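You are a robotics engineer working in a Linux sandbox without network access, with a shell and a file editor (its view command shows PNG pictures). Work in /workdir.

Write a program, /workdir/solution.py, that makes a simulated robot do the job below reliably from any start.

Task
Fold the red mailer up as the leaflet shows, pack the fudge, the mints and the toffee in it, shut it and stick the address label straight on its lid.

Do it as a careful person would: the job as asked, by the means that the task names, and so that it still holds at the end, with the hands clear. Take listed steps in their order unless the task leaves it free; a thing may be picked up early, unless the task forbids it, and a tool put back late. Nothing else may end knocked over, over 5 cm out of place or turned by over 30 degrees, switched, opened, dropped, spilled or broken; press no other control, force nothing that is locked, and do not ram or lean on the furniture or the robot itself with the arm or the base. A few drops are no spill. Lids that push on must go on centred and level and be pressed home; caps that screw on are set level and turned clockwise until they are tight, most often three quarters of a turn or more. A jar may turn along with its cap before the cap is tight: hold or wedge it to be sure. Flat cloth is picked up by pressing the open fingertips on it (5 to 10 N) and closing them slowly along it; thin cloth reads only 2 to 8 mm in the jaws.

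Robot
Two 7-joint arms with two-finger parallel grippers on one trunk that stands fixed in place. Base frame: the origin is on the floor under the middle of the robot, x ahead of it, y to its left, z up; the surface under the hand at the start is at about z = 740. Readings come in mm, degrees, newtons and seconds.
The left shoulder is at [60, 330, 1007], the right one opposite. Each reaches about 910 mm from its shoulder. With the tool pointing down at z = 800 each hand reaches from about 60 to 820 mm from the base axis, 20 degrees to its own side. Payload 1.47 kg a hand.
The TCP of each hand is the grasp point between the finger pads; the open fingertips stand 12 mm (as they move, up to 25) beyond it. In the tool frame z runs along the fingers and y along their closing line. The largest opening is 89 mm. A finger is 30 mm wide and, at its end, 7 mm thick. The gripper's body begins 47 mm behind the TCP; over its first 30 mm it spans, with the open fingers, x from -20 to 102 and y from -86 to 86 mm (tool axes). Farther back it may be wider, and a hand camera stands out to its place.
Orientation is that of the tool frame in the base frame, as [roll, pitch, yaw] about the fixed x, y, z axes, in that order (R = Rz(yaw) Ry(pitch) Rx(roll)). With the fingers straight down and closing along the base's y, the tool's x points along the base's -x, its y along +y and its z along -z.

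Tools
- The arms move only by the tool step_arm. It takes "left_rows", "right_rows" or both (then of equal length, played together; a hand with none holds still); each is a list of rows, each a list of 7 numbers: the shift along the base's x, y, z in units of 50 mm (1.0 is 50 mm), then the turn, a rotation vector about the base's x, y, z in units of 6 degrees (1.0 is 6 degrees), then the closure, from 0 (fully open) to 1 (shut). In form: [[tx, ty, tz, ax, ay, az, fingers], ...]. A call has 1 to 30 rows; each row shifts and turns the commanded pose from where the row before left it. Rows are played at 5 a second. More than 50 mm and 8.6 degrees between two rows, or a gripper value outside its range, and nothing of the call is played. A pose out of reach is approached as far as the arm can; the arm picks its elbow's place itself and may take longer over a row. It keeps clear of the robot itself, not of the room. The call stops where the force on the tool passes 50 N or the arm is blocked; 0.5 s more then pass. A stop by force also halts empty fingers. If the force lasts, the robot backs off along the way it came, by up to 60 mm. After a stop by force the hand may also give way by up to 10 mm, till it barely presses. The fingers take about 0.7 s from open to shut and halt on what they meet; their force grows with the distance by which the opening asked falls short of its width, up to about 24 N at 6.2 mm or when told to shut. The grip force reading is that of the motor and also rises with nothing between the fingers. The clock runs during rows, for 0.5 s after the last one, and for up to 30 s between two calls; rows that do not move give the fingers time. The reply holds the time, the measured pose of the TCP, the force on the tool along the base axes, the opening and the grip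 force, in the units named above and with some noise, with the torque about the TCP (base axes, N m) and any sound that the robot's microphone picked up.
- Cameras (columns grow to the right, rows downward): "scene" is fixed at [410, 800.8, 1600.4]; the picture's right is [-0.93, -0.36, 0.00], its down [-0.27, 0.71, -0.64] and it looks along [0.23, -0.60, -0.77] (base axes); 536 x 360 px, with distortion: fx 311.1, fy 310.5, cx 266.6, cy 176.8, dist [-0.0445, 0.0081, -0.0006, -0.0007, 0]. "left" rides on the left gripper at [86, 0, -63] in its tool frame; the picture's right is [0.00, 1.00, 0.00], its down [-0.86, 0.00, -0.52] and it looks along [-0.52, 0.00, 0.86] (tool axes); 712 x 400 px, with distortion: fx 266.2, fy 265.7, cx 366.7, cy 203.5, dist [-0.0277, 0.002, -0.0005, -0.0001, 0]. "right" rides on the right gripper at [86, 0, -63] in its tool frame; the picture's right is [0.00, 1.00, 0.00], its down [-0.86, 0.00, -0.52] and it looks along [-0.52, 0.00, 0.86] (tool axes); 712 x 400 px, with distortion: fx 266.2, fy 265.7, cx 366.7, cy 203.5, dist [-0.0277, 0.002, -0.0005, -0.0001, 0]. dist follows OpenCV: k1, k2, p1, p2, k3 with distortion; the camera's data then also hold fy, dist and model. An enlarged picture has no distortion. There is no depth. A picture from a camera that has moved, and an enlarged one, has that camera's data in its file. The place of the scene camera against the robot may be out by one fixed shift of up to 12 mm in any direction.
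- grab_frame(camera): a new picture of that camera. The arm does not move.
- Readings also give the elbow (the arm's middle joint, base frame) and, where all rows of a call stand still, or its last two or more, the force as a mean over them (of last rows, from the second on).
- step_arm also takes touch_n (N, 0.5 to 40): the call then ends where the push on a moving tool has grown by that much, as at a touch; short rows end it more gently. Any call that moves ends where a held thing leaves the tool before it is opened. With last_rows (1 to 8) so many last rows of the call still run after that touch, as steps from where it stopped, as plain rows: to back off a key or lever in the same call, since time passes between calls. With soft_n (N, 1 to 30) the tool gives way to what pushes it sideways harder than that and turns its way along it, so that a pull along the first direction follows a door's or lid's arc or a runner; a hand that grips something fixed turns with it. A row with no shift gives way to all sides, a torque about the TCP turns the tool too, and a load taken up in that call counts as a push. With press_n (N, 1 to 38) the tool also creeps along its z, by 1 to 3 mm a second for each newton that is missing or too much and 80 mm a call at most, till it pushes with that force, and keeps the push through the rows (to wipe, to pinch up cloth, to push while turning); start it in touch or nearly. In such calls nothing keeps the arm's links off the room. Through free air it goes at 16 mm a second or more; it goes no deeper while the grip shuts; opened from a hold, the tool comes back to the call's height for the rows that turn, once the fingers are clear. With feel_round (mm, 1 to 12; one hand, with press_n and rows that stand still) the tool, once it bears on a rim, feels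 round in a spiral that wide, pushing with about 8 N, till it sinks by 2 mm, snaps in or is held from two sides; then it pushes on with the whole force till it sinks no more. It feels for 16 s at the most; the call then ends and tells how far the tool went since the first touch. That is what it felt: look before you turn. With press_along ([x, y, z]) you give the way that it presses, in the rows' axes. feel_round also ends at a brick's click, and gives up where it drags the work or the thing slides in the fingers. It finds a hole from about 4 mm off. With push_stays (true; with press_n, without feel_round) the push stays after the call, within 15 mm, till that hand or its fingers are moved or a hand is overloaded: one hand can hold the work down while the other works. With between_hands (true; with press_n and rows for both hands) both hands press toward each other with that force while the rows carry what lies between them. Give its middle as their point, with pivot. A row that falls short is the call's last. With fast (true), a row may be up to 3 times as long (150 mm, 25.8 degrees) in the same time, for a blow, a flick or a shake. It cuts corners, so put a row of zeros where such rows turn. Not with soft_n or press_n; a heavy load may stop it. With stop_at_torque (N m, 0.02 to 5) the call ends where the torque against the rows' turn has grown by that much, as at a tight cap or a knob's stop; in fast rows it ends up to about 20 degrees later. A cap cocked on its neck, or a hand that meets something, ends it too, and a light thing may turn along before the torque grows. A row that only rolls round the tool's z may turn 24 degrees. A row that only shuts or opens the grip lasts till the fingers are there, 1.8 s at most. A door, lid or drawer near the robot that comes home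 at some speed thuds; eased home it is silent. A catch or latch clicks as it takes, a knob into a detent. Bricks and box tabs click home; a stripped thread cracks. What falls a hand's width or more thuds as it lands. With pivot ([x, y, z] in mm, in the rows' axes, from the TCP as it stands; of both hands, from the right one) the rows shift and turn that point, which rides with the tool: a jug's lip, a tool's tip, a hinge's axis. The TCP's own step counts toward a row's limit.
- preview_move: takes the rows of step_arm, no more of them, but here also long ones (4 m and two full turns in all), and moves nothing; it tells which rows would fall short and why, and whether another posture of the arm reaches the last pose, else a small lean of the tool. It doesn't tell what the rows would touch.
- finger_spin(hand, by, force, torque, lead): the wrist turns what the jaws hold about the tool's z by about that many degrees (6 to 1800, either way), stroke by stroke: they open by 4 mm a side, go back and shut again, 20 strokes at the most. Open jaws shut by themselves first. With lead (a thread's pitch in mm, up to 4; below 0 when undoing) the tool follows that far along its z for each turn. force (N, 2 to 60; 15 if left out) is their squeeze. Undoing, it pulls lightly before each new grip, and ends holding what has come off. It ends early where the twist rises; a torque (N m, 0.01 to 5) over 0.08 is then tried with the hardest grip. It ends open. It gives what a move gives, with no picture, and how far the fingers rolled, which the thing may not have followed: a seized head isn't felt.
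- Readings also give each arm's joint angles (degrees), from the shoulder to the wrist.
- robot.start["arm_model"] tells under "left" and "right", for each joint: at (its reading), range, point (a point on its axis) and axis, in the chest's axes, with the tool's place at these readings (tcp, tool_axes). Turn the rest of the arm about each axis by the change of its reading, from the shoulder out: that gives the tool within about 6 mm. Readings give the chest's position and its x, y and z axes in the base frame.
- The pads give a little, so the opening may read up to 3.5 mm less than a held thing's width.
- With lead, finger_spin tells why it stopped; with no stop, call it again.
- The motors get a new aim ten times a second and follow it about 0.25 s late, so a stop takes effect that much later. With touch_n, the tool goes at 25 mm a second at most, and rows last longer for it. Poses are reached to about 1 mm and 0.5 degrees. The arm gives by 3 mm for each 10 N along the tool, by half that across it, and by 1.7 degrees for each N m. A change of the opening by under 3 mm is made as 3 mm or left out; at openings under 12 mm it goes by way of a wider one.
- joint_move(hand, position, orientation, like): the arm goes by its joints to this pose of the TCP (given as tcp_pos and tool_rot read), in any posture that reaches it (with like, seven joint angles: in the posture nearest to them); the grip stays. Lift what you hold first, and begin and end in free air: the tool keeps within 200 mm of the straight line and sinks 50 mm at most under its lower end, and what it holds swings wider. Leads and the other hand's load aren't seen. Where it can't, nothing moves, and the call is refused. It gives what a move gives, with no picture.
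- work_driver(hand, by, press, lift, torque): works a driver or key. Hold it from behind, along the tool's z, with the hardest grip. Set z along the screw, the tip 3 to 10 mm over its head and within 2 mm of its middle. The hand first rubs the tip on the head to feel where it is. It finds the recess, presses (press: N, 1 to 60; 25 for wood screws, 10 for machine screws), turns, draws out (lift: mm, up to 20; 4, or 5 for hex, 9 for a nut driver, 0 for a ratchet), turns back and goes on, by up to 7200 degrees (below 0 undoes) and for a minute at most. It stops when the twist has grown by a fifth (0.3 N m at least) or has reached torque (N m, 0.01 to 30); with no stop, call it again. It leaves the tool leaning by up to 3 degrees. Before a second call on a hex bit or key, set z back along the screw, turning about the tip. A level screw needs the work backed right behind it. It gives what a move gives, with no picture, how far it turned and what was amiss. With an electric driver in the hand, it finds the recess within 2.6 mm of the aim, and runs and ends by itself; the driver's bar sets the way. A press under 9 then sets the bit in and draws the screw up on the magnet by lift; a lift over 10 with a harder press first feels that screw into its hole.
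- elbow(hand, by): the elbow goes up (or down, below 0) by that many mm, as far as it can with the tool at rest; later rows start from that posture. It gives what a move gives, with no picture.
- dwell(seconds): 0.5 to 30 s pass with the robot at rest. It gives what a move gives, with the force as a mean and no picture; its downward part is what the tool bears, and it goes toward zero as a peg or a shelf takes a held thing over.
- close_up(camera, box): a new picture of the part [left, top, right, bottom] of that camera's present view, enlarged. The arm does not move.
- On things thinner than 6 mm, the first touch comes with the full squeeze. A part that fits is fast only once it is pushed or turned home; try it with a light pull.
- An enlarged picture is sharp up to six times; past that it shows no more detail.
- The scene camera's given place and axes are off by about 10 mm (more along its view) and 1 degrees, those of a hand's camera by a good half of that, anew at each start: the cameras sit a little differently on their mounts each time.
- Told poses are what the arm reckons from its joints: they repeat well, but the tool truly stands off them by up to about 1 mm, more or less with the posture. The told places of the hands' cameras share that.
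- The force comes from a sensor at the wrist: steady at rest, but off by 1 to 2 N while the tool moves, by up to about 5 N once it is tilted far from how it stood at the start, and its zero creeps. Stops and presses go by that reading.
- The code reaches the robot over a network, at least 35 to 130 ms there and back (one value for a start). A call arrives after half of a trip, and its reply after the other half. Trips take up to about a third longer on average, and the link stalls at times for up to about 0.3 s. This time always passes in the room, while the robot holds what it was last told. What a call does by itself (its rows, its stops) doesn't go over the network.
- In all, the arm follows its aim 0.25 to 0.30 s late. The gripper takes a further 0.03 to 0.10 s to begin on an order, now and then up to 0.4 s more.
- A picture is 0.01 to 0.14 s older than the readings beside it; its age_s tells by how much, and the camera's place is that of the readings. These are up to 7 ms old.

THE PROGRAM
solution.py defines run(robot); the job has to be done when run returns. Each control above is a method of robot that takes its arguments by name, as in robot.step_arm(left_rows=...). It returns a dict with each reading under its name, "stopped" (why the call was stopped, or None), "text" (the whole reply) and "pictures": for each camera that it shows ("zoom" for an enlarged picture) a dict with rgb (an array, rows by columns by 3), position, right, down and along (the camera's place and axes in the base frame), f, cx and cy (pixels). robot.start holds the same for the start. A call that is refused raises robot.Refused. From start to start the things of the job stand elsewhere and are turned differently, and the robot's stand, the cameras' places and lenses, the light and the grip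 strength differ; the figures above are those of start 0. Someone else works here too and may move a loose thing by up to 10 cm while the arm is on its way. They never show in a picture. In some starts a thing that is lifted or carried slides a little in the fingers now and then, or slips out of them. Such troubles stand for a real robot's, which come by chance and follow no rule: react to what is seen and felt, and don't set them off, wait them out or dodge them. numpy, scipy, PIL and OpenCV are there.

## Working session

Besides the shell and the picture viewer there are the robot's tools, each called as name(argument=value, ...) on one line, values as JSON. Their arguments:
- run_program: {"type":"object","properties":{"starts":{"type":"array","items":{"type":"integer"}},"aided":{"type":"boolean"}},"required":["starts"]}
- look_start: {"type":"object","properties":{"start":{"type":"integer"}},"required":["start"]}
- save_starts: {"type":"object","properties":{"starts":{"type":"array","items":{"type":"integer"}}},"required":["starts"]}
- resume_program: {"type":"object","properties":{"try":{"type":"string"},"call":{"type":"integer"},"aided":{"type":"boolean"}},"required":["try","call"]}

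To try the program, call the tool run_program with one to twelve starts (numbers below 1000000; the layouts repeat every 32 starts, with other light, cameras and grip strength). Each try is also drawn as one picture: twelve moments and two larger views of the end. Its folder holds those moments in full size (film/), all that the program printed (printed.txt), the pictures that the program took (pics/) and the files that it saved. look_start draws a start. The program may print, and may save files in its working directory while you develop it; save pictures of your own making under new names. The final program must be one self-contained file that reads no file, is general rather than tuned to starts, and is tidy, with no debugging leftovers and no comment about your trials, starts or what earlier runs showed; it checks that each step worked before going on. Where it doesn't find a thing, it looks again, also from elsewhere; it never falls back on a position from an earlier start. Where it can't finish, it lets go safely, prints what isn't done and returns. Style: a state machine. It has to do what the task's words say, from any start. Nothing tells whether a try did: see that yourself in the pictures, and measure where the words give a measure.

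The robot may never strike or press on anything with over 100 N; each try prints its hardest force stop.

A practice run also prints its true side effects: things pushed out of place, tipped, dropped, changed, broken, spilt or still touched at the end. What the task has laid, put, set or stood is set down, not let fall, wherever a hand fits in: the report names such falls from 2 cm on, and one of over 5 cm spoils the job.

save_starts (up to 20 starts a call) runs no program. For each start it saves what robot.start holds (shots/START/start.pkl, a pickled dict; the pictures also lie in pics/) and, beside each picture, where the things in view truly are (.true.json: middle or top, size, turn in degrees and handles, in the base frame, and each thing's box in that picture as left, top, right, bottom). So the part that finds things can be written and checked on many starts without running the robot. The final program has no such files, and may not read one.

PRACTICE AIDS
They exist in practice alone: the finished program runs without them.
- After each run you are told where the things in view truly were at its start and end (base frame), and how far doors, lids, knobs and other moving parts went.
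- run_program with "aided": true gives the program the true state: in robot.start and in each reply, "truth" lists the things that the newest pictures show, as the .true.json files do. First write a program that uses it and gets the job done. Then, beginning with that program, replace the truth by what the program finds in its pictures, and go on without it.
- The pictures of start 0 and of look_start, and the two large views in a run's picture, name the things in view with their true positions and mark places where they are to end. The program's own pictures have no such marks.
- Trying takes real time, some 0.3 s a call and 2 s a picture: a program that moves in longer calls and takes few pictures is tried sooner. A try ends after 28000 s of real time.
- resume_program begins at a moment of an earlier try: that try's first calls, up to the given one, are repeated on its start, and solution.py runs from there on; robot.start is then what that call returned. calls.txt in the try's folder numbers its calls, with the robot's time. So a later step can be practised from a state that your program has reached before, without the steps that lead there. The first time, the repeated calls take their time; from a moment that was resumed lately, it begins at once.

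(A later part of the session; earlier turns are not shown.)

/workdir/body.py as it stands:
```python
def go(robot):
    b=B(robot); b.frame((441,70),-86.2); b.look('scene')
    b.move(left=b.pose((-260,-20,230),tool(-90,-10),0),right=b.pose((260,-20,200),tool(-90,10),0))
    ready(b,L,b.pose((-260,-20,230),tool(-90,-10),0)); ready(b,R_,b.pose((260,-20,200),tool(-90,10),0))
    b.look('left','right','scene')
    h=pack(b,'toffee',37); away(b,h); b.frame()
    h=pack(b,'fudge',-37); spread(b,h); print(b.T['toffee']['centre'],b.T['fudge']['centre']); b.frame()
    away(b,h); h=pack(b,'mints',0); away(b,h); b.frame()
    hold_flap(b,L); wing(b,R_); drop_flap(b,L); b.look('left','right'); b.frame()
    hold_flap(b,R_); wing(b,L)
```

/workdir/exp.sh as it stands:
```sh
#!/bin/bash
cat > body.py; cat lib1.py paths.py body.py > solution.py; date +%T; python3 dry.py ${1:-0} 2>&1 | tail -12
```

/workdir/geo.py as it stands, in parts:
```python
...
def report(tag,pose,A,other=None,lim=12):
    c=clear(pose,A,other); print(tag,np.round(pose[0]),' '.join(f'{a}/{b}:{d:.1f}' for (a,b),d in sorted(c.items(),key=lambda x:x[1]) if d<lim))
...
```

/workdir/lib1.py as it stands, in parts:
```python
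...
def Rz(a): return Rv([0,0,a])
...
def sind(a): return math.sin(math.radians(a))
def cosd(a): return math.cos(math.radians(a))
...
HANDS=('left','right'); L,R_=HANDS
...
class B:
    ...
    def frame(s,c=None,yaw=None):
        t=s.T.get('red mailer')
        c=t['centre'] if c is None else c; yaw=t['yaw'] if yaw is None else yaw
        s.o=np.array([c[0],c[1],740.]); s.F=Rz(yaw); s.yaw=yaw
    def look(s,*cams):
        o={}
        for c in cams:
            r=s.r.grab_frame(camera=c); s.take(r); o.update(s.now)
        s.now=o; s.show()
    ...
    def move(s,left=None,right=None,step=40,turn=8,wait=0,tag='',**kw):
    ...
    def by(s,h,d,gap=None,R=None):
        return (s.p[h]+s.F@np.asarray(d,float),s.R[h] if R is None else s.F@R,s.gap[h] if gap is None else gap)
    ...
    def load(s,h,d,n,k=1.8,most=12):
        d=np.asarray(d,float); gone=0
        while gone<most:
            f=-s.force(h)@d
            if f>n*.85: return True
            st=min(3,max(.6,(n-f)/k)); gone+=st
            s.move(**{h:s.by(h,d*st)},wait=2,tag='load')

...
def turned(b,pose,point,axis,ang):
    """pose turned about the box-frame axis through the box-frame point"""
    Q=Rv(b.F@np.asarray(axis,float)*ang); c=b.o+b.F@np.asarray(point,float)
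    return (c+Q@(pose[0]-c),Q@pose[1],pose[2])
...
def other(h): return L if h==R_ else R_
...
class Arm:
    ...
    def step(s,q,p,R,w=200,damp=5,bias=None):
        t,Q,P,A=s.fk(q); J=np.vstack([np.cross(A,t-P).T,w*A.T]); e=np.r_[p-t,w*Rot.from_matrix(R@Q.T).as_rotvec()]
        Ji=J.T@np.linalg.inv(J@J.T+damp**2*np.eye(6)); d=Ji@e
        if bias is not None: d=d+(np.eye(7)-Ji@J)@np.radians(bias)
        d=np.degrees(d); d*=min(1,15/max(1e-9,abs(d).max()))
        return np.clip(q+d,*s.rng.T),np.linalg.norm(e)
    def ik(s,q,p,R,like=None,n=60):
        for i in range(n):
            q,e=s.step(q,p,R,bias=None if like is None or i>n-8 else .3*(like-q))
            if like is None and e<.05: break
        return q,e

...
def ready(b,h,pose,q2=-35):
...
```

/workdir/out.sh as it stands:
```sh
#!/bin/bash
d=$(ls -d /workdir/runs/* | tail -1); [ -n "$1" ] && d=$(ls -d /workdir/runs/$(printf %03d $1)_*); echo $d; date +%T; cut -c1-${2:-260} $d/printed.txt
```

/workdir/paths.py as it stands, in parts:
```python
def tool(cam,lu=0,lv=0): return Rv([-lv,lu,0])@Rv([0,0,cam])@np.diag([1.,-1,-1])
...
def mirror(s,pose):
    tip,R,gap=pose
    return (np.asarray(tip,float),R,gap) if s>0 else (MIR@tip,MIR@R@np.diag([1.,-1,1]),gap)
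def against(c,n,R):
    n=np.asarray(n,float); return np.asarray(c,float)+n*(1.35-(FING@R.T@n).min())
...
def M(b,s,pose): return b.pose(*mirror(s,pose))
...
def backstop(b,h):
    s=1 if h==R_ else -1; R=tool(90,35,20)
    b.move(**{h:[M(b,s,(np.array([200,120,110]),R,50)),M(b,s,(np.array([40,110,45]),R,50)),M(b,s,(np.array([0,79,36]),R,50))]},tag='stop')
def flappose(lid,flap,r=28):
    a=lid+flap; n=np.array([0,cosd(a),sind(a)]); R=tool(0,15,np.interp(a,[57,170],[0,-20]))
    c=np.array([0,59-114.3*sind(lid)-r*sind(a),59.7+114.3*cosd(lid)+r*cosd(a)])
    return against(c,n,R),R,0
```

resume_program(try="038_start0", call=182, aided=true)

```text
start 0: the program ran to its end; ended at 443 s after 84 calls; force stops 0; side effects: care box flap is still touched; picture: runs/040_start0/film.png
truly, at the start (base frame, mm): red mailer middle [525.0, 89.0, 741.0], turned -85.0 degrees; fudge middle [573.0, 452.0, 749.0], turned 178.0 degrees; red mailer inside top [529.0, 90.0, 743.0], turned -85.0 degrees; mints middle [502.0, 538.0, 749.0], turned -22.0 degrees; toffee middle [504.0, -200.0, 749.0], turned -159.0 degrees; address label middle [749.0, -229.0, 810.0], turned -56.0 degrees; red mailer right wall top middle [540.0, -75.0, 741.0], turned to 0.0 degrees (shut 90.0, open 0.0); red mailer right outer wall middle [537.0, -43.0, 741.0], turned to -0.0 degrees (shut 90.0, open 0.0); red mailer right inner wall middle [543.0, -107.0, 741.0], turned to 0.0 degrees (shut 90.0, open 0.0); red mailer right back ear middle [623.0, -28.0, 741.0], turned to 0.0 degrees (shut 90.0, open 0.0); red mailer right front ear middle [450.0, -44.0, 741.0], turned to -0.0 degrees (shut 90.0, open 0.0); red mailer left front ear middle [426.0, 206.0, 741.0],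 turned to -0.0 degrees (shut 90.0, open 0.0); red mailer right lid wing middle [710.0, -7.0, 741.0], turned to 0.0 degrees (shut 90.0, open 0.0); red mailer back wall middle [612.0, 97.0, 741.0], turned to -0.0 degrees (shut 90.0, open 0.0); red mailer front wall middle [437.0, 81.0, 741.0], turned to 0.0 degrees (shut 90.0, open 0.0); red mailer left inner wall middle [506.0, 285.0, 741.0], turned to 0.0 degrees (shut 90.0, open 0.0)
truly, at the end (base frame, mm): red mailer middle [443.0, 70.0, 742.0], turned -86.0 degrees; fudge middle [442.0, 133.0, 752.0], turned -176.0 degrees; red mailer inside top [447.0, 70.0, 743.0], turned -86.0 degrees; mints middle [445.0, 71.0, 752.0], turned 4.0 degrees; toffee middle [452.0, 11.0, 753.0], turned -175.0 degrees; address label middle [749.0, -229.0, 810.0], turned -56.0 degrees; red mailer tuck flap middle [501.0, 74.0, 940.0], turned to -0.5 degrees (shut 90.0, open 0.0); red mailer lid middle [502.0, 74.0, 857.0], turned to 0.7 degrees (shut 90.0, open 0.0); red mailer right lid wing middle [487.0, -19.0, 858.0], turned to 91.0 degrees (shut 90.0, open 0.0); red mailer left lid wing middle [474.0, 164.0, 858.0], turned to 89.6 degrees (shut 90.0, open 0.0); red mailer left wall top middle [436.0, 170.0, 800.0], turned to 81.8 degrees (shut 90.0, open 0.0); red mailer back wall middle [502.0, 74.0, 771.0], turned to 89.9 degrees (shut 90.0, open 0.0); red mailer right wall top middle [450.0, -30.0, 800.0], turned to 85.5 degrees (shut 90.0, open 0.0); red mailer left outer wall middle [436.0, 173.0, 771.0], turned to 89.6 degrees (shut 90.0, open 0.0); red mailer left inner wall middle [436.0, 166.0, 772.0], turned to 97.4 degrees (shut 90.0, open 0.0); red mailer left back ear middle [469.0, 172.0, 769.0], turned to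 89.5 degrees (shut 90.0, open 0.0)
truly, parts that move: red mailer right wall top turns from 90 (shut) to 0 (open) degrees: 0 at the start, 0 to 85.5 on the way, 85.5 at the end; red mailer right outer wall turns from 90 (shut) to 0 (open) degrees: -0 at the start, -0 to 89.5 on the way, 89.5 at the end; red mailer right inner wall turns from 90 (shut) to 0 (open) degrees: 0 at the start, 0 to 93.7 on the way, 93.7 at the end; red mailer right back ear turns from 90 (shut) to 0 (open) degrees: 0 at the start, 0 to 89.5 on the way, 89.5 at the end; red mailer right front ear turns from 90 (shut) to 0 (open) degrees: -0 at the start, -0 to 89.5 on the way, 89.5 at the end; red mailer left front ear turns from 90 (shut) to 0 (open) degrees: -0 at the start, -0 to 89.5 on the way, 89.5 at the end; red mailer right lid wing turns from 90 (shut) to 0 (open) degrees: 0 at the start, 0 to 172 on the way, 91 at the end; red mailer back wall turns from 90 (shut) to 0 (open) degrees: -0 at the start, -0 to 90.3 on the way, 89.9 at the end
wing=1 Rwall_top=86 red mailer:[442.0, 70.0, 741.0],-86.0,0
[450.0, 11.0, 752.0] [441.0, 133.0, 752.0]
  TRUTH back_wall=89 front_wall=90 Llid_wing=5 Rfront_ear=90 Rinner_wall=94 Rlid_wing=1 Router_wall=90 Rwall_top=86 red mailer:[442.0, 70.0, 741.0],-86.0,0
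 364.9 grip       l [-462.4   93.7    3.7] F[-0.6 -0.1  0.5] g47.9
 366.5 lift       l [-462.5   93.4   83.2] F[-0.6 -0.6  0. ] g47.9
 377.8 over       l [-1.9  3.7 88.1] F[-0.5 -0.3 -0.2] g47.9
 380.4 down       l [-1.5  4.2 15.7] F[-0.7 -0.1  0.3] g47.9
  TRUTH back_wall=89 front_wall=90 Linner_wall=97 Llid_wing=5 Lwall_top=82 Rinner_wall=94 Rlid_wing=1 Rwall_top=86 red mailer:[442.0, 70.0, 741.0],-86.0,0
{'name': 'mints', 'centre': [444.0, 71.0, 752.0], 'size': [75.0, 48.0, 18.0], 'yaw': 4.0, 'tilt': 0, 'foot_top_z': [743.0, 761.0]}
 396.2 flapgrip   l [-11.3  56.9 181.4] F[-0.2  0.6 -0.2] g2.7
 398.8 wing0      r [110.6 105.5 117.4] F[ 0.1 -0.3  0.5] g0.0
 402.9 wing1      r [ 95.1  23.3 119.1] F[ 2.3 -0.2  0. ] g0.0
  TRUTH back_wall=90 Llid_wing=5 lid=-2 Rback_ear=90 Rfront_ear=90 Rinner_wall=94 Rlid_wing=99 Router_wall=90 Rwall_top=86 tuck_flap=1 red mailer:[435.0, 72.0, 742.0],-87.0,0
 405.1 wing2      r [ 58.8  40.2 119.6] F[ 1.4 -2.6 -0. ] g0.0
  TRUTH back_wall=90 front_wall=90 Llid_wing=5 lid=2 Rfront_ear=90 Rinner_wall=94 Rlid_wing=172 Router_wall=90 Rwall_top=86 tuck_flap=-2 red mailer:[445.0, 71.0, 742.0],-86.0,0
  TRUTH back_wall=90 Llid_wing=5 Lwall_top=82 lid=1 Rfront_ear=90 Rinner_wall=94 Rlid_wing=91 Router_wall=90 Rwall_top=86 tuck_flap=-2 red mailer:[443.0, 70.0, 742.0],-86.0,0
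  TRUTH Llid_wing=5 Lwall_top=82 lid=1 Rback_ear=90 Rfront_ear=90 Rinner_wall=94 Rlid_wing=91 Router_wall=90 Rwall_top=86 tuck_flap=-1 red mailer:[443.0, 70.0, 741.0],-86.0,0
 424.1 flapgrip   r [ 10.7  57.4 182.8] F[-0.2 -0.5  0.2] g3.1
 433.4 wing0      l [-110.7  102.   118. ] F[-1.2  0.8  0.1] g0.0
 437.4 wing1      l [-95.   18.9 119.8] F[-2.9 -0.3  0.7] g0.0
  TRUTH back_wall=90 Lback_ear=90 Lfront_ear=90 Linner_wall=97 Llid_wing=98 Louter_wall=90 Lwall_top=82 lid=-1 Rlid_wing=91 tuck_flap=1 red mailer:[439.0, 68.0, 742.0],-85.0,0
 439.6 wing2      l [-60.   37.1 120.3] F[-1.7 -1.5 -0.3] g0.0
  TRUTH back_wall=90 Lback_ear=90 Lfront_ear=90 Linner_wall=97 Llid_wing=170 Louter_wall=90 Lwall_top=82 Rlid_wing=91 red mailer:[443.0, 70.0, 741.0],-86.0,0
  TRUTH back_wall=90 Lback_ear=90 Linner_wall=97 Llid_wing=90 Louter_wall=90 Lwall_top=82 Rlid_wing=91 Rwall_top=86 red mailer:[443.0, 70.0, 742.0],-86.0,0
```

```bash
cd /workdir && ./out.sh "" 330 | sed -E 's/ [LR](back|front)_ear=[0-9-]+//g; s/ [LR](inner_wall|outer_wall|wall_top)=[0-9-]+//g' | head -60
```

```text
/workdir/runs/040_start0
19:49:46
  TRUTH Llid_wing=5 Rlid_wing=1 red mailer:[441.0, 70.0, 741.0],-86.0,0
ready left [  59.7  -47.   -52.   136.2  -26.9   74.8 -152.2] [  58.8  -46.5  -51.5  136.5  -26.3   74.2 -152.7] [-2.9, 514.0, 1232.0] 298.4
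ready right [  81.9  -30.6  -59.8  132.7  -19.2   61.4 -149.7] [  81.   -29.7  -59.2  132.7  -18.1   61.1 -150.5] [85.0, -458.0, 1275.0] 302.8
  TRUTH Llid_wing=5 Rlid_wing=1 red mailer:[441.0, 70.0, 741.0],-86.0,0
  TRUTH Llid_wing=5 Rlid_wing=1 red mailer:[441.0, 70.0, 741.0],-86.0,0
 309.1 grip       r [273.2  46.    5.4] F[-0.1 -0.1  0.6] g47.9
 310.8 lift       r [273.2  45.6  85.1] F[-0.2 -0.7  0.2] g47.9
 313.6 over       r [36.5  2.7 89.4] F[-0.2 -0.4 -0.5] g47.9
 316.9 down       r [36.6  3.6  8.2] F[-0.2  0.3  0.6] g47.9
  TRUTH back_wall=89 front_wall=90 Rlid_wing=1 red mailer:[442.0, 70.0, 741.0],-86.0,0
{'name': 'toffee', 'centre': [447.0, 33.0, 752.0], 'size': [90.0, 48.0, 19.0], 'yaw': -176.0, 'tilt': 0, 'foot_top_z': [743.0, 762.0]}
  TRUTH back_wall=89 front_wall=90 Llid_wing=5 Rlid_wing=1 red mailer:[442.0, 70.0, 741.0],-86.0,0
 328.4 grip       l [-371.6  157.6    4.5] F[-1.  -0.3  0.3] g50.0
 330.0 lift       l [-371.7  157.1   85. ] F[-0.6 -0.6 -0.2] g50.0
 334.5 over       l [-37.8   2.1  89.3] F[-0.8 -0.2 -0.4] g50.0
 338.5 down       l [-36.9   3.4   8.5] F[-0.8 -0.1  1.2] g50.0
  TRUTH back_wall=89 front_wall=90 Llid_wing=5 red mailer:[442.0, 70.0, 741.0],-86.0,0
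{'name': 'fudge', 'centre': [441.0, 107.0, 752.0], 'size': [90.0, 50.0, 19.0], 'yaw': -176.0, 'tilt': 0, 'foot_top_z': [743.0, 762.0]}
 345.5 spread     l [ 0.4  3.1 15.4] F[-2.6 -2.9 15.2] g64.3
  TRUTH back_wall=89 front_wall=90 Llid_wing=5 Rlid_wing=1 red mailer:[442.0, 70.0, 741.0],-86.0,0
[450.0, 11.0, 752.0] [441.0, 133.0, 752.0]
  TRUTH back_wall=89 front_wall=90 Llid_wing=5 Rlid_wing=1 red mailer:[442.0, 70.0, 741.0],-86.0,0
 364.9 grip       l [-462.4   93.7    3.7] F[-0.6 -0.1  0.5] g47.9
 366.5 lift       l [-462.5   93.4   83.2] F[-0.6 -0.6  0. ] g47.9
 377.8 over       l [-1.9  3.7 88.1] F[-0.5 -0.3 -0.2] g47.9
 380.4 down       l [-1.5  4.2 15.7] F[-0.7 -0.1  0.3] g47.9
  TRUTH back_wall=89 front_wall=90 Llid_wing=5 Rlid_wing=1 red mailer:[442.0, 70.0, 741.0],-86.0,0
{'name': 'mints', 'centre': [444.0, 71.0, 752.0], 'size': [75.0, 48.0, 18.0], 'yaw': 4.0, 'tilt': 0, 'foot_top_z': [743.0, 761.0]}
 396.2 flapgrip   l [-11.3  56.9 181.4] F[-0.2  0.6 -0.2] g2.7
 398.8 wing0      r [110.6 105.5 117.4] F[ 0.1 -0.3  0.5] g0.0
 402.9 wing1      r [ 95.1  23.3 119.1] F[ 2.3 -0.2  0. ] g0.0
  TRUTH back_wall=90 Llid_wing=5 lid=-2 Rlid_wing=99 tuck_flap=1 red mailer:[435.0, 72.0, 742.0],-87.0,0
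 405.1 wing2      r [ 58.8  40.2 119.6] F[ 1.4 -2.6 -0. ] g0.0
  TRUTH back_wall=90 front_wall=90 Llid_wing=5 lid=2 Rlid_wing=172 tuck_flap=-2 red mailer:[445.0, 71.0, 742.0],-86.0,0
  TRUTH back_wall=90 Llid_wing=5 lid=1 Rlid_wing=91 tuck_flap=-2 red mailer:[443.0, 70.0, 742.0],-86.0,0
  TRUTH Llid_wing=5 lid=1 Rlid_wing=91 tuck_flap=-1 red mailer:[443.0, 70.0, 741.0],-86.0,0
 424.1 flapgrip   r [ 10.7  57.4 182.8] F[-0.2 -0.5  0.2] g3.1
 433.4 wing0      l [-110.7  102.   118. ] F[-1.2  0.8  0.1] g0.0
 437.4 wing1      l [-95.   18.9 119.8] F[-2.9 -0.3  0.7] g0.0
  TRUTH back_wall=90 Llid_wing=98 lid=-1 Rlid_wing=91 tuck_flap=1 red mailer:[439.0, 68.0, 742.0],-85.0,0
 439.6 wing2      l [-60.   37.1 120.3] F[-1.7 -1.5 -0.3] g0.0
  TRUTH back_wall=90 Llid_wing=170 Rlid_wing=91 red mailer:[443.0, 70.0, 741.0],-86.0,0
  TRUTH back_wall=90 Llid_wing=90 Rlid_wing=91 red mailer:[443.0, 70.0, 742.0],-86.0,0
```

```bash
cd /workdir && cat > reach.py <<'E'
import pickle
from lib1 import *
exec(open('paths.py').read())
D=pickle.load(open('shots/0/start.pkl','rb')); AR={h:Arm(D,h) for h in HANDS}
class Frame:
    def __init__(s,x,y,yaw=-90): s.o=np.array([x,y,740.]); s.F=Rz(yaw)
    pose=B.pose
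def start(h,pose,q2=-35):
    best=None
    for q7 in (-120,0,120):
        like=np.array([90,q2,-65,125,0,60,q7]); q,e=AR[h].ik(like,pose[0],pose[1],n=30); like[6]=q[6]; q,e=AR[h].ik(q,pose[0],pose[1],like,n=25)
        if best is None or e<best[1]-.5: best=q,e
    return best
def follow(h,poses,q2=-35,q=None):
    a=AR[h]; e=0
    if q is None: q,e=start(h,poses[0],q2)
    Q=[q]; worst=e
    for A,Bp in zip(poses,poses[1:]):
        w=Rot.from_matrix(Bp[1]@A[1].T).as_rotvec(); n=max(1,math.ceil(max(np.linalg.norm(Bp[0]-A[0])/20,np.linalg.norm(w)/.07)))
        for t in np.arange(1,n+1)/n:
            for i in range(3): q,e=a.step(q,A[0]+(Bp[0]-A[0])*t,Rot.from_rotvec(w*t).as_matrix()@A[1])
            worst=max(worst,e); Q.append(q)
    Q=np.array(Q); m=np.minimum(Q-a.rng[:,0],a.rng[:,1]-Q).min(0)
    return dict(err=round(worst,1),j=int(m.argmin())+1,m=round(m.min()),q6=round(abs(Q[:,5]).min()),q4=round(Q[:,3].max()),Q=Q)
def brief(r): return f"e{r['err']:<4.0f}j{r['j']}:{r['m']:<3} w{r['q6']:<3}k{r['q4']}" if r['err']>1 or r['m']<12 or r['q6']<12 or r['q4']>165 else f"ok {r['m']:<3} w{r['q6']:<3}k{r['q4']}   "
def table(name,h,fn,q2=-35,xs=(380,450,550),ys=(-120,0,120)):
    print(name,h,q2)
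    for x in xs: print('  ',x,' | '.join(brief(follow(h,fn(Frame(x,y)),q2)) for y in ys))
E
cat > t.py <<'E'
from reach import *
for h in (R_,):
  s=1 if h==R_ else -1
  for lu in (20,35):
    for q2 in (-35,-60):
      for cam in (0,180):
        def fn(b):
            p=M(b,s,(np.array([10,59,183]),tool(cam,lu),0)); return [turned(b,p,(0,59,174),(1,0,0),a) for a in range(0,91,15)]
        table(f'crease lu{lu} cam{cam}',h,fn,q2)
table('stop',L,lambda b:[M(b,-1,(np.array(p),tool(90,35,20),50)) for p in ((200,120,110),(0,79,36))])
E
python3 t.py
```

```text
crease lu20 cam0 right -35
   380 e11  j6:0   w2  k178 | e280 j7:0   w4  k161 | e4   j7:0   w2  k145
   450 e70  j6:0   w2  k166 | e313 j7:0   w1  k152 | e0   j2:43  w2  k134
   550 e27  j1:0   w1  k148 | e128 j5:0   w8  k138 | e108 j1:0   w27 k123
crease lu20 cam180 right -35
   380 e10  j6:0   w1  k178 | e0   j4:22  w5  k159 | e0   j2:15  w2  k145
   450 e70  j6:0   w2  k166 | e4   j5:26  w1  k150 | e0   j2:42  w2  k134
   550 e29  j1:0   w1  k148 | e0   j5:6   w8  k137 | e29  j1:0   w28 k121
crease lu20 cam0 right -60
   380 e7   j6:0   w1  k178 | e256 j7:0   w4  k163 | e8   j7:0   w1  k145
   450 e70  j6:0   w1  k166 | e312 j7:0   w1  k152 | e0   j2:39  w2  k135
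   550 e118 j1:0   w4  k148 | e100 j5:0   w13 k138 | e95  j1:0   w31 k123
crease lu20 cam180 right -60
   380 e5   j6:0   w0  k178 | e0   j4:22  w5  k159 | e0   j2:13  w1  k145
   450 e79  j6:0   w4  k166 | e9   j5:26  w0  k150 | e43  j1:0   w27 k135
   550 e123 j1:0   w5  k148 | e0   j5:4   w13 k137 | e29  j1:0   w31 k121
crease lu35 cam0 right -35
   380 e35  j6:0   w2  k177 | e0   j6:2   w2  k165 | e43  j5:0   w1  k135
   450 e0   j4:15  w1  k166 | e47  j5:0   w7  k154 | e292 j1:0   w1  k145
   550 e0   j6:20  w1  k146 | e34  j1:0   w1  k137 | e390 j1:0   w3  k142
crease lu35 cam180 right -35
   380 e37  j6:0   w2  k177 | e0   j6:0   w2  k165 | e105 j1:0   w0  k145
   450 e0   j6:9   w1  k166 | e23  j1:0   w1  k154 | e300 j1:0   w2  k145
   550 e0   j6:20  w1  k146 | e37  j1:0   w1  k137 | e389 j1:0   w3  k142
crease lu35 cam0 right -60
   380 e38  j6:0   w2  k177 | e7   j6:0   w2  k165 | e43  j5:0   w1  k135
   450 e0   j6:8   w1  k165 | e23  j1:0   w2  k154 | e340 j1:0   w3  k148
   550 e0   j6:18  w0  k145 | e51  j1:0   w1  k137 | e106 j1:0   w1  k121
crease lu35 cam180 right -60
   380 e39  j6:0   w1  k177 | e18  j6:0   w2  k165 | e140 j1:0   w1  k146
   450 e0   j6:7   w1  k165 | e23  j1:0   w2  k154 | e354 j1:0   w3  k150
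   550 e0   j6:17  w1  k145 | e56  j1:0   w1  k137 | e94  j1:0   w1  k122
stop left -35
   380 e0   j1:9   w38 k112 | ok 29  w40 k118    | ok 48  w48 k123   
   450 e0   j1:5   w50 k93 | ok 24  w51 k100    | ok 41  w57 k106   
   550 e106 j1:0   w73 k51 | e0   j1:11  w70 k65 | ok 23  w74 k73   
```

```bash
cd /workdir && tail -2 runs/040_start0/calls.txt; python3 - <<'E'
s=open('paths.py').read()
s=s[:s.index('def flappose')]+'''def flappose(lid,flap,r=36):
    a=lid+flap; n=np.array([0,cosd(a),sind(a)]); R=tool(0,np.interp(a,[0,90],[25,10]),np.interp(a,[0,100,160],[5,0,-15]))
    c=np.array([5,59-114.3*sind(lid)-r*sind(a),59.7+114.3*cosd(lid)+r*cosd(a)])
    return against(c,n,R),R,0
TUCK=[(85,17),(86,35),(84,55),(81,70),(77,80),(73,86),(69,90),(65,94),(61,97),(59,100),(59,108),(63,108),(67,107),(69,106)]
'''
open('paths.py','w').write(s)
E
cat > t.py <<'E'
from reach import *
import geo
A=dict(back=90,front=90,Rwing=90,Lwing=90)
for s in 'LR': A.update({s+'back':90,s+'front':90,s+'outer':90,s+'top':85,s+'inner':95})
S=mirror(-1,(np.array([0,79,36.]),tool(90,35,20),50))
geo.report('stop',S,A)
for l,f in [(0,0),(15,3),(30,6),(60,12)]+TUCK:
    A.update(lid=l,flap=f); geo.report(f'{l} {f}',flappose(l,f),A,S,lim=8)
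table('tuck',R_,lambda b:[b.pose(*flappose(l,f)) for l,f in [(0,0),(30,6),(60,12)]+TUCK])
E
python3 t.py
```

```text
265 443.3 s grab_frame
266 443.4 s grab_frame
stop [ 0. 79. 36.] block/lid:-3.8 block/Lwing:-1.1 pad/back:1.4 pad/lid:7.8 block/flap:8.5
0 0 [  5.  73. 210.] pad/flap:0.2
15 3 [  5.  29. 208.] pad/flap:0.2
30 6 [  5. -12. 193.] pad/flap:0.4
60 12 [  5. -72. 134.] pad/flap:0.6
85 17 [  5. -91.  67.] pad/flap:0.6
86 35 [  5. -89.  55.] pad/flap:0.4
84 55 [  5. -84.  49.] pad/flap:0.6
81 70 [  5. -78.  50.] pad/flap:1.1 pad/front:6.8
77 80 [  5. -74.  55.] pad/flap:0.7 pad/front:5.6
73 86 [  5. -71.  62.] pad/flap:0.3 pad/front:4.0
69 90 [  5. -68.  70.] pad/flap:0.3
65 94 [  5. -65.  77.] pad/flap:0.3
61 97 [  5. -62.  85.] pad/flap:0.5
59 100 [  5. -59.  88.] pad/flap:0.3
59 108 [  5. -56.  86.] pad/flap:0.5
63 108 [  5. -59.  78.] pad/flap:0.6
67 107 [  5. -61.  70.] pad/flap:0.6 pad/front:6.5
69 106 [  5. -62.  66.] pad/flap:0.6 pad/front:2.9
tuck right -35
   380 e0   j4:8   w13 k173 | e0   j7:5   w13 k155 | ok 27  w18 k135   
   450 e0   j4:18  w9  k163 | e0   j7:30  w11 k148 | ok 43  w21 k127   
   550 ok 29  w17 k143    | e0   j7:7   w28 k128 | e64  j1:0   w44 k108
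```

```bash
cd /workdir && sed -i 's/R=tool(90,35,20)/R=tool(90,35,25)/' paths.py && cat >> paths.py <<'E'
def tuck(b,h):
    s=1 if h==R_ else -1; P=lambda l,f:M(b,s,flappose(l,f)); sh=lambda p,d:(p[0]+d,p[1],p[2])
    a=flappose(0,0)
    b.move(**{h:[M(b,s,sh(a,(10,-10,45))),M(b,s,sh(a,(5,12,40))),M(b,s,sh(a,(0,8,0)))]},step=20,tag='behind')
    b.move(**{h:[P(*c) for c in [(0,0),(15,3),(30,6),(45,9),(60,12),(75,15)]]},step=12,wait=1,tag='lid'); b.look(other(h),'scene')
    for c in TUCK:
        b.move(**{h:P(*c)},step=5,wait=1,tag=str(c)); b.look(h,'scene')
    b.move(**{h:[b.by(h,(0,-15,5)),b.by(h,(0,-15,70))]},step=15); b.look(h,'scene')
    R=tool(0,10,0)
    b.move(**{h:[M(b,s,(np.array([0,-30,135]),R,0)),M(b,s,(np.array([0,-35,100]),R,0))]},step=20)
    b.move(**{h:M(b,s,(np.array([0,-40,58]),R,0))},step=5,touch_n=12,tag='shut'); b.look(h,'scene')
    b.move(**{h:[b.by(h,(0,0,30)),b.by(h,(s*100,0,120))]},step=20,wait=10); b.look(h,'scene')
E
./exp.sh runs/040_start0/state.pkl <<'E'
def go(robot):
    b=B(robot); b.gap[R_]=0; b.frame((443,70),-86.2)
    b.move(right=b.by(R_,(0,0,0),50),wait=2); b.move(right=b.by(R_,(25,0,70),50)); b.move(right=b.by(R_,(0,0,0),0),wait=2)
    b.move(left=M(b,-1,(np.array([260,40,170]),tool(-90,10),50)))
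    ready(b,L,M(b,-1,(np.array([230,110,170]),tool(90,35,25),50)))
    backstop(b,L); b.look('left','scene')
    tuck(b,R_)
    b.move(left=[b.by(L,(0,25,0)),b.by(L,(-150,30,90))],wait=10); b.look('left','right','scene')
E
```

```text
19:52:48
dry ok: calls 68 clock 494
```

resume_program(try="040_start0", call=266, aided=true)

```text
start 0: the program ran to its end; ended at 498 s after 68 calls; force stops 0; side effects: none; picture: runs/041_start0/film.png
truly, at the start (base frame, mm): red mailer middle [525.0, 89.0, 741.0], turned -85.0 degrees; fudge middle [573.0, 452.0, 749.0], turned 178.0 degrees; red mailer inside top [529.0, 90.0, 743.0], turned -85.0 degrees; mints middle [502.0, 538.0, 749.0], turned -22.0 degrees; toffee middle [504.0, -200.0, 749.0], turned -159.0 degrees; address label middle [749.0, -229.0, 810.0], turned -56.0 degrees; red mailer right wall top middle [540.0, -75.0, 741.0], turned to 0.0 degrees (shut 90.0, open 0.0); red mailer right outer wall middle [537.0, -43.0, 741.0], turned to -0.0 degrees (shut 90.0, open 0.0); red mailer right inner wall middle [543.0, -107.0, 741.0], turned to 0.0 degrees (shut 90.0, open 0.0); red mailer right back ear middle [623.0, -28.0, 741.0], turned to 0.0 degrees (shut 90.0, open 0.0); red mailer right front ear middle [450.0, -44.0, 741.0], turned to -0.0 degrees (shut 90.0, open 0.0); red mailer left front ear middle [426.0, 206.0, 741.0], turned to -0.0 degrees (shut 90.0, open 0.0); red mailer right lid wing middle [710.0, -7.0, 741.0], turned to 0.0 degrees (shut 90.0, open 0.0); red mailer back wall middle [612.0, 97.0, 741.0], turned to -0.0 degrees (shut 90.0, open 0.0); red mailer front wall middle [437.0, 81.0, 741.0], turned to 0.0 degrees (shut 90.0, open 0.0); red mailer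 left inner wall middle [506.0, 285.0, 741.0], turned to 0.0 degrees (shut 90.0, open 0.0)
truly, at the end (base frame, mm): red mailer middle [445.0, 67.0, 741.0], turned -86.0 degrees; mints middle [446.0, 69.0, 752.0], turned 3.0 degrees; toffee middle [453.0, 8.0, 752.0], turned -175.0 degrees; address label middle [749.0, -229.0, 810.0], turned -56.0 degrees; red mailer tuck flap middle [385.0, 63.0, 876.0], turned to 9.3 degrees (shut 90.0, open 0.0); red mailer right lid wing middle [448.0, -25.0, 815.0], turned to 91.0 degrees (shut 90.0, open 0.0); red mailer right wall top middle [451.0, -33.0, 800.0], turned to 85.5 degrees (shut 90.0, open 0.0); red mailer left lid wing middle [436.0, 159.0, 815.0], turned to 89.5 degrees (shut 90.0, open 0.0); red mailer left back ear middle [470.0, 169.0, 769.0], turned to 89.5 degrees (shut 90.0, open 0.0); red mailer left wall top middle [438.0, 167.0, 800.0], turned to 81.8 degrees (shut 90.0, open 0.0); red mailer lid middle [455.0, 68.0, 832.0], turned to 54.1 degrees (shut 90.0, open 0.0); red mailer left outer wall middle [438.0, 170.0, 771.0], turned to 89.6 degrees (shut 90.0, open 0.0); red mailer right outer wall middle [452.0, -36.0, 771.0], turned to 89.5 degrees (shut 90.0, open 0.0); red mailer front wall middle [386.0, 63.0, 770.0], turned to 90.6 degrees (shut 90.0, open 0.0); red mailer back wall middle [503.0, 71.0, 771.0], turned to 91.1 degrees (shut 90.0, open 0.0); mailer leaflet middle [907.0, 414.0, 873.0], turned -99.0 degrees
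truly, parts that move: red mailer right wall top turns from 90 (shut) to 0 (open) degrees: 0 at the start, 0 to 85.5 on the way, 85.5 at the end; red mailer right outer wall turns from 90 (shut) to 0 (open) degrees: -0 at the start, -0 to 89.5 on the way, 89.5 at the end; red mailer right inner wall turns from 90 (shut) to 0 (open) degrees: 0 at the start, 0 to 93.8 on the way, 93.8 at the end; red mailer right back ear turns from 90 (shut) to 0 (open) degrees: 0 at the start, 0 to 89.5 on the way, 89.5 at the end; red mailer right front ear turns from 90 (shut) to 0 (open) degrees: -0 at the start, -0 to 89.5 on the way, 89.5 at the end; red mailer left front ear turns from 90 (shut) to 0 (open) degrees: -0 at the start, -0 to -0 on the way, -0 at the end; red mailer right lid wing turns from 90 (shut) to 0 (open) degrees: 0 at the start, 0 to 172 on the way, 91 at the end; red mailer back wall turns from 90 (shut) to 0 (open) degrees: -0 at the start, -0 to 91.3 on the way, 91.1 at the end
 97)   r [  4.9 -62.   85.5] F[-0.3 -0.4  0.7] g0.0
  TRUTH back_wall=91 front_wall=91 Lback_ear=90 Louter_wall=90 Lwall_top=82 lid=78 Rfront_ear=90 Rinner_wall=94 Rlid_wing=91 Router_wall=90 Rwall_top=86 tuck_flap=13 red mailer:[445.0, 67.0, 741.0],-86.0,0
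 477.2 (59, 100)  r [  5.1 -58.5  88.6] F[-0.1 -0.7  0.8] g0.0
  TRUTH back_wall=91 front_wall=91 Lback_ear=90 Louter_wall=90 Lwall_top=82 lid=77 Rfront_ear=90 Rinner_wall=94 Rlid_wing=91 Router_wall=90 Rwall_top=86 tuck_flap=13 red mailer:[445.0, 67.0, 741.0],-86.0,0
 478.5 (59, 108)  r [  5.1 -56.1  86.6] F[-0.5 -0.5  1.4] g0.0
  TRUTH back_wall=91 front_wall=91 Lback_ear=90 Louter_wall=90 Lwall_top=82 lid=78 Rfront_ear=90 Rinner_wall=94 Rlid_wing=91 Router_wall=90 Rwall_top=86 tuck_flap=13 red mailer:[445.0, 67.0, 741.0],-86.0,0
 479.9 (63, 108)  r [  4.7 -58.5  78.5] F[-0.7 -0.1  1.4] g0.0
  TRUTH back_wall=91 front_wall=91 Lback_ear=90 Louter_wall=90 Lwall_top=82 lid=82 Rfront_ear=90 Rinner_wall=94 Rlid_wing=91 Router_wall=90 Rwall_top=86 tuck_flap=13 red mailer:[445.0, 67.0, 741.0],-86.0,0
 481.2 (67, 107)  r [  5.2 -60.5  70.3] F[-0.2 -0.8  1.3] g0.0
  TRUTH back_wall=91 front_wall=91 Lback_ear=90 Linner_wall=97 Louter_wall=90 Lwall_top=82 lid=85 Rfront_ear=90 Rinner_wall=94 Rlid_wing=91 Router_wall=90 Rwall_top=86 tuck_flap=13 red mailer:[445.0, 67.0, 741.0],-86.0,0
 482.4 (69, 106)  r [  4.3 -62.1  66.7] F[-0.5 -1.   1.3] g0.0
  TRUTH back_wall=91 front_wall=91 Lback_ear=90 Linner_wall=97 Louter_wall=90 Lwall_top=82 lid=87 Rfront_ear=90 Rinner_wall=94 Rlid_wing=91 Router_wall=90 Rwall_top=86 tuck_flap=13 red mailer:[445.0, 67.0, 741.0],-86.0,0
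  TRUTH back_wall=91 front_wall=91 Lback_ear=90 Llid_wing=90 Louter_wall=90 lid=58 Rfront_ear=90 Rinner_wall=94 Rlid_wing=91 Router_wall=90 Rwall_top=86 tuck_flap=13 red mailer:[445.0, 67.0, 741.0],-86.0,0
 489.0 shut       r [ -0.1 -39.   65.9] F[-0.4 -0.3  2.3] g0.0
  TRUTH back_wall=91 front_wall=91 Lback_ear=90 Linner_wall=97 Llid_wing=90 Louter_wall=90 Lwall_top=82 lid=88 Rfront_ear=90 Rinner_wall=94 Rlid_wing=91 Router_wall=90 Rwall_top=86 tuck_flap=9 red mailer:[445.0, 67.0, 741.0],-86.0,0
  TRUTH back_wall=91 front_wall=91 Lback_ear=90 Llid_wing=90 Louter_wall=90 lid=54 Rlid_wing=91 Router_wall=90 Rwall_top=86 tuck_flap=9 red mailer:[445.0, 67.0, 741.0],-86.0,0
  TRUTH back_wall=91 front_wall=91 Lback_ear=90 Llid_wing=90 Louter_wall=90 Lwall_top=82 lid=54 Rlid_wing=91 Router_wall=90 Rwall_top=86 tuck_flap=9 red mailer:[445.0, 67.0, 741.0],-86.0,0
```

```bash
cd /workdir && ./out.sh "" 330 | sed -E 's/ [LR](back|front)_ear=[0-9-]+//g; s/ [LR](inner_wall|outer_wall|wall_top)=[0-9-]+//g; s/ (back|front)_wall=[0-9]+//g' | head -60
```

```text
/workdir/runs/041_start0
20:01:31
ready left [ 117.   -54.5 -107.1   90.7  -12.    89.    15.5] [ 116.8  -55.2 -106.6   90.6  -12.6   89.1   15.9] [216.9, 530.1, 1162.0] 453.1
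 455.5 stop       l [-0.3 79.1 36.2] F[ 0.   0.5 -0.4] g50.0
  TRUTH Llid_wing=90 Rlid_wing=91 red mailer:[443.0, 70.0, 741.0],-86.0,0
 457.7 behind     r [  5.   80.6 210.3] F[ 0.3 -0.1  0.6] g0.0
 462.7 lid        r [  5.3 -87.6  93.3] F[0.4 0.1 1.1] g0.0
  TRUTH Llid_wing=90 lid=76 Rlid_wing=91 tuck_flap=3 red mailer:[440.0, 68.0, 741.0],-87.0,0
 464.9 (85, 17)   r [  5.  -90.8  68.3] F[-0.4 -0.1  1.5] g0.0
  TRUTH lid=86 Rlid_wing=91 tuck_flap=3 red mailer:[440.0, 68.0, 741.0],-87.0,0
 466.5 (86, 35)   r [  4.7 -89.2  59.2] F[ 2.1 -2.8  9.8] g0.0
  TRUTH lid=88 Rlid_wing=91 tuck_flap=15 red mailer:[440.0, 68.0, 742.0],-87.0,0
 467.9 (84, 55)   r [  3.3 -84.9  54.8] F[ 0.9 -4.4 10.4] g0.0
  TRUTH lid=87 Rlid_wing=91 tuck_flap=26 red mailer:[443.0, 67.0, 741.0],-89.0,0
 469.1 (81, 70)   r [  2.8 -80.5  53.4] F[-0.1 -6.5  9.1] g0.0
  TRUTH lid=88 Rlid_wing=91 tuck_flap=30 red mailer:[445.0, 68.0, 741.0],-88.0,0
 470.5 (77, 80)   r [  3.3 -75.5  57.9] F[-1.1 -4.   5.6] g0.0
  TRUTH lid=88 Rlid_wing=91 tuck_flap=23 red mailer:[447.0, 67.0, 741.0],-87.0,0
 471.9 (73, 86)   r [  5.2 -70.8  62.9] F[ 0.1 -0.9  1.3] g0.0
  TRUTH lid=88 Rlid_wing=91 tuck_flap=14 red mailer:[446.0, 67.0, 741.0],-87.0,0
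 473.3 (69, 90)   r [  5.2 -68.   70.9] F[ 0.1 -1.   1.1] g0.0
  TRUTH lid=84 Rlid_wing=91 tuck_flap=14 red mailer:[445.0, 67.0, 741.0],-86.0,0
 474.7 (65, 94)   r [  4.2 -64.5  78.4] F[-0.1 -0.8  1. ] g0.0
  TRUTH lid=81 Rlid_wing=91 tuck_flap=14 red mailer:[445.0, 67.0, 741.0],-86.0,0
 476.1 (61, 97)   r [  4.9 -62.   85.5] F[-0.3 -0.4  0.7] g0.0
  TRUTH lid=78 Rlid_wing=91 tuck_flap=13 red mailer:[445.0, 67.0, 741.0],-86.0,0
 477.2 (59, 100)  r [  5.1 -58.5  88.6] F[-0.1 -0.7  0.8] g0.0
  TRUTH lid=77 Rlid_wing=91 tuck_flap=13 red mailer:[445.0, 67.0, 741.0],-86.0,0
 478.5 (59, 108)  r [  5.1 -56.1  86.6] F[-0.5 -0.5  1.4] g0.0
  TRUTH lid=78 Rlid_wing=91 tuck_flap=13 red mailer:[445.0, 67.0, 741.0],-86.0,0
 479.9 (63, 108)  r [  4.7 -58.5  78.5] F[-0.7 -0.1  1.4] g0.0
  TRUTH lid=82 Rlid_wing=91 tuck_flap=13 red mailer:[445.0, 67.0, 741.0],-86.0,0
 481.2 (67, 107)  r [  5.2 -60.5  70.3] F[-0.2 -0.8  1.3] g0.0
  TRUTH lid=85 Rlid_wing=91 tuck_flap=13 red mailer:[445.0, 67.0, 741.0],-86.0,0
 482.4 (69, 106)  r [  4.3 -62.1  66.7] F[-0.5 -1.   1.3] g0.0
  TRUTH lid=87 Rlid_wing=91 tuck_flap=13 red mailer:[445.0, 67.0, 741.0],-86.0,0
  TRUTH Llid_wing=90 lid=58 Rlid_wing=91 tuck_flap=13 red mailer:[445.0, 67.0, 741.0],-86.0,0
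 489.0 shut       r [ -0.1 -39.   65.9] F[-0.4 -0.3  2.3] g0.0
  TRUTH Llid_wing=90 lid=88 Rlid_wing=91 tuck_flap=9 red mailer:[445.0, 67.0, 741.0],-86.0,0
  TRUTH Llid_wing=90 lid=54 Rlid_wing=91 tuck_flap=9 red mailer:[445.0, 67.0, 741.0],-86.0,0
  TRUTH Llid_wing=90 lid=54 Rlid_wing=91 tuck_flap=9 red mailer:[445.0, 67.0, 741.0],-86.0,0
```

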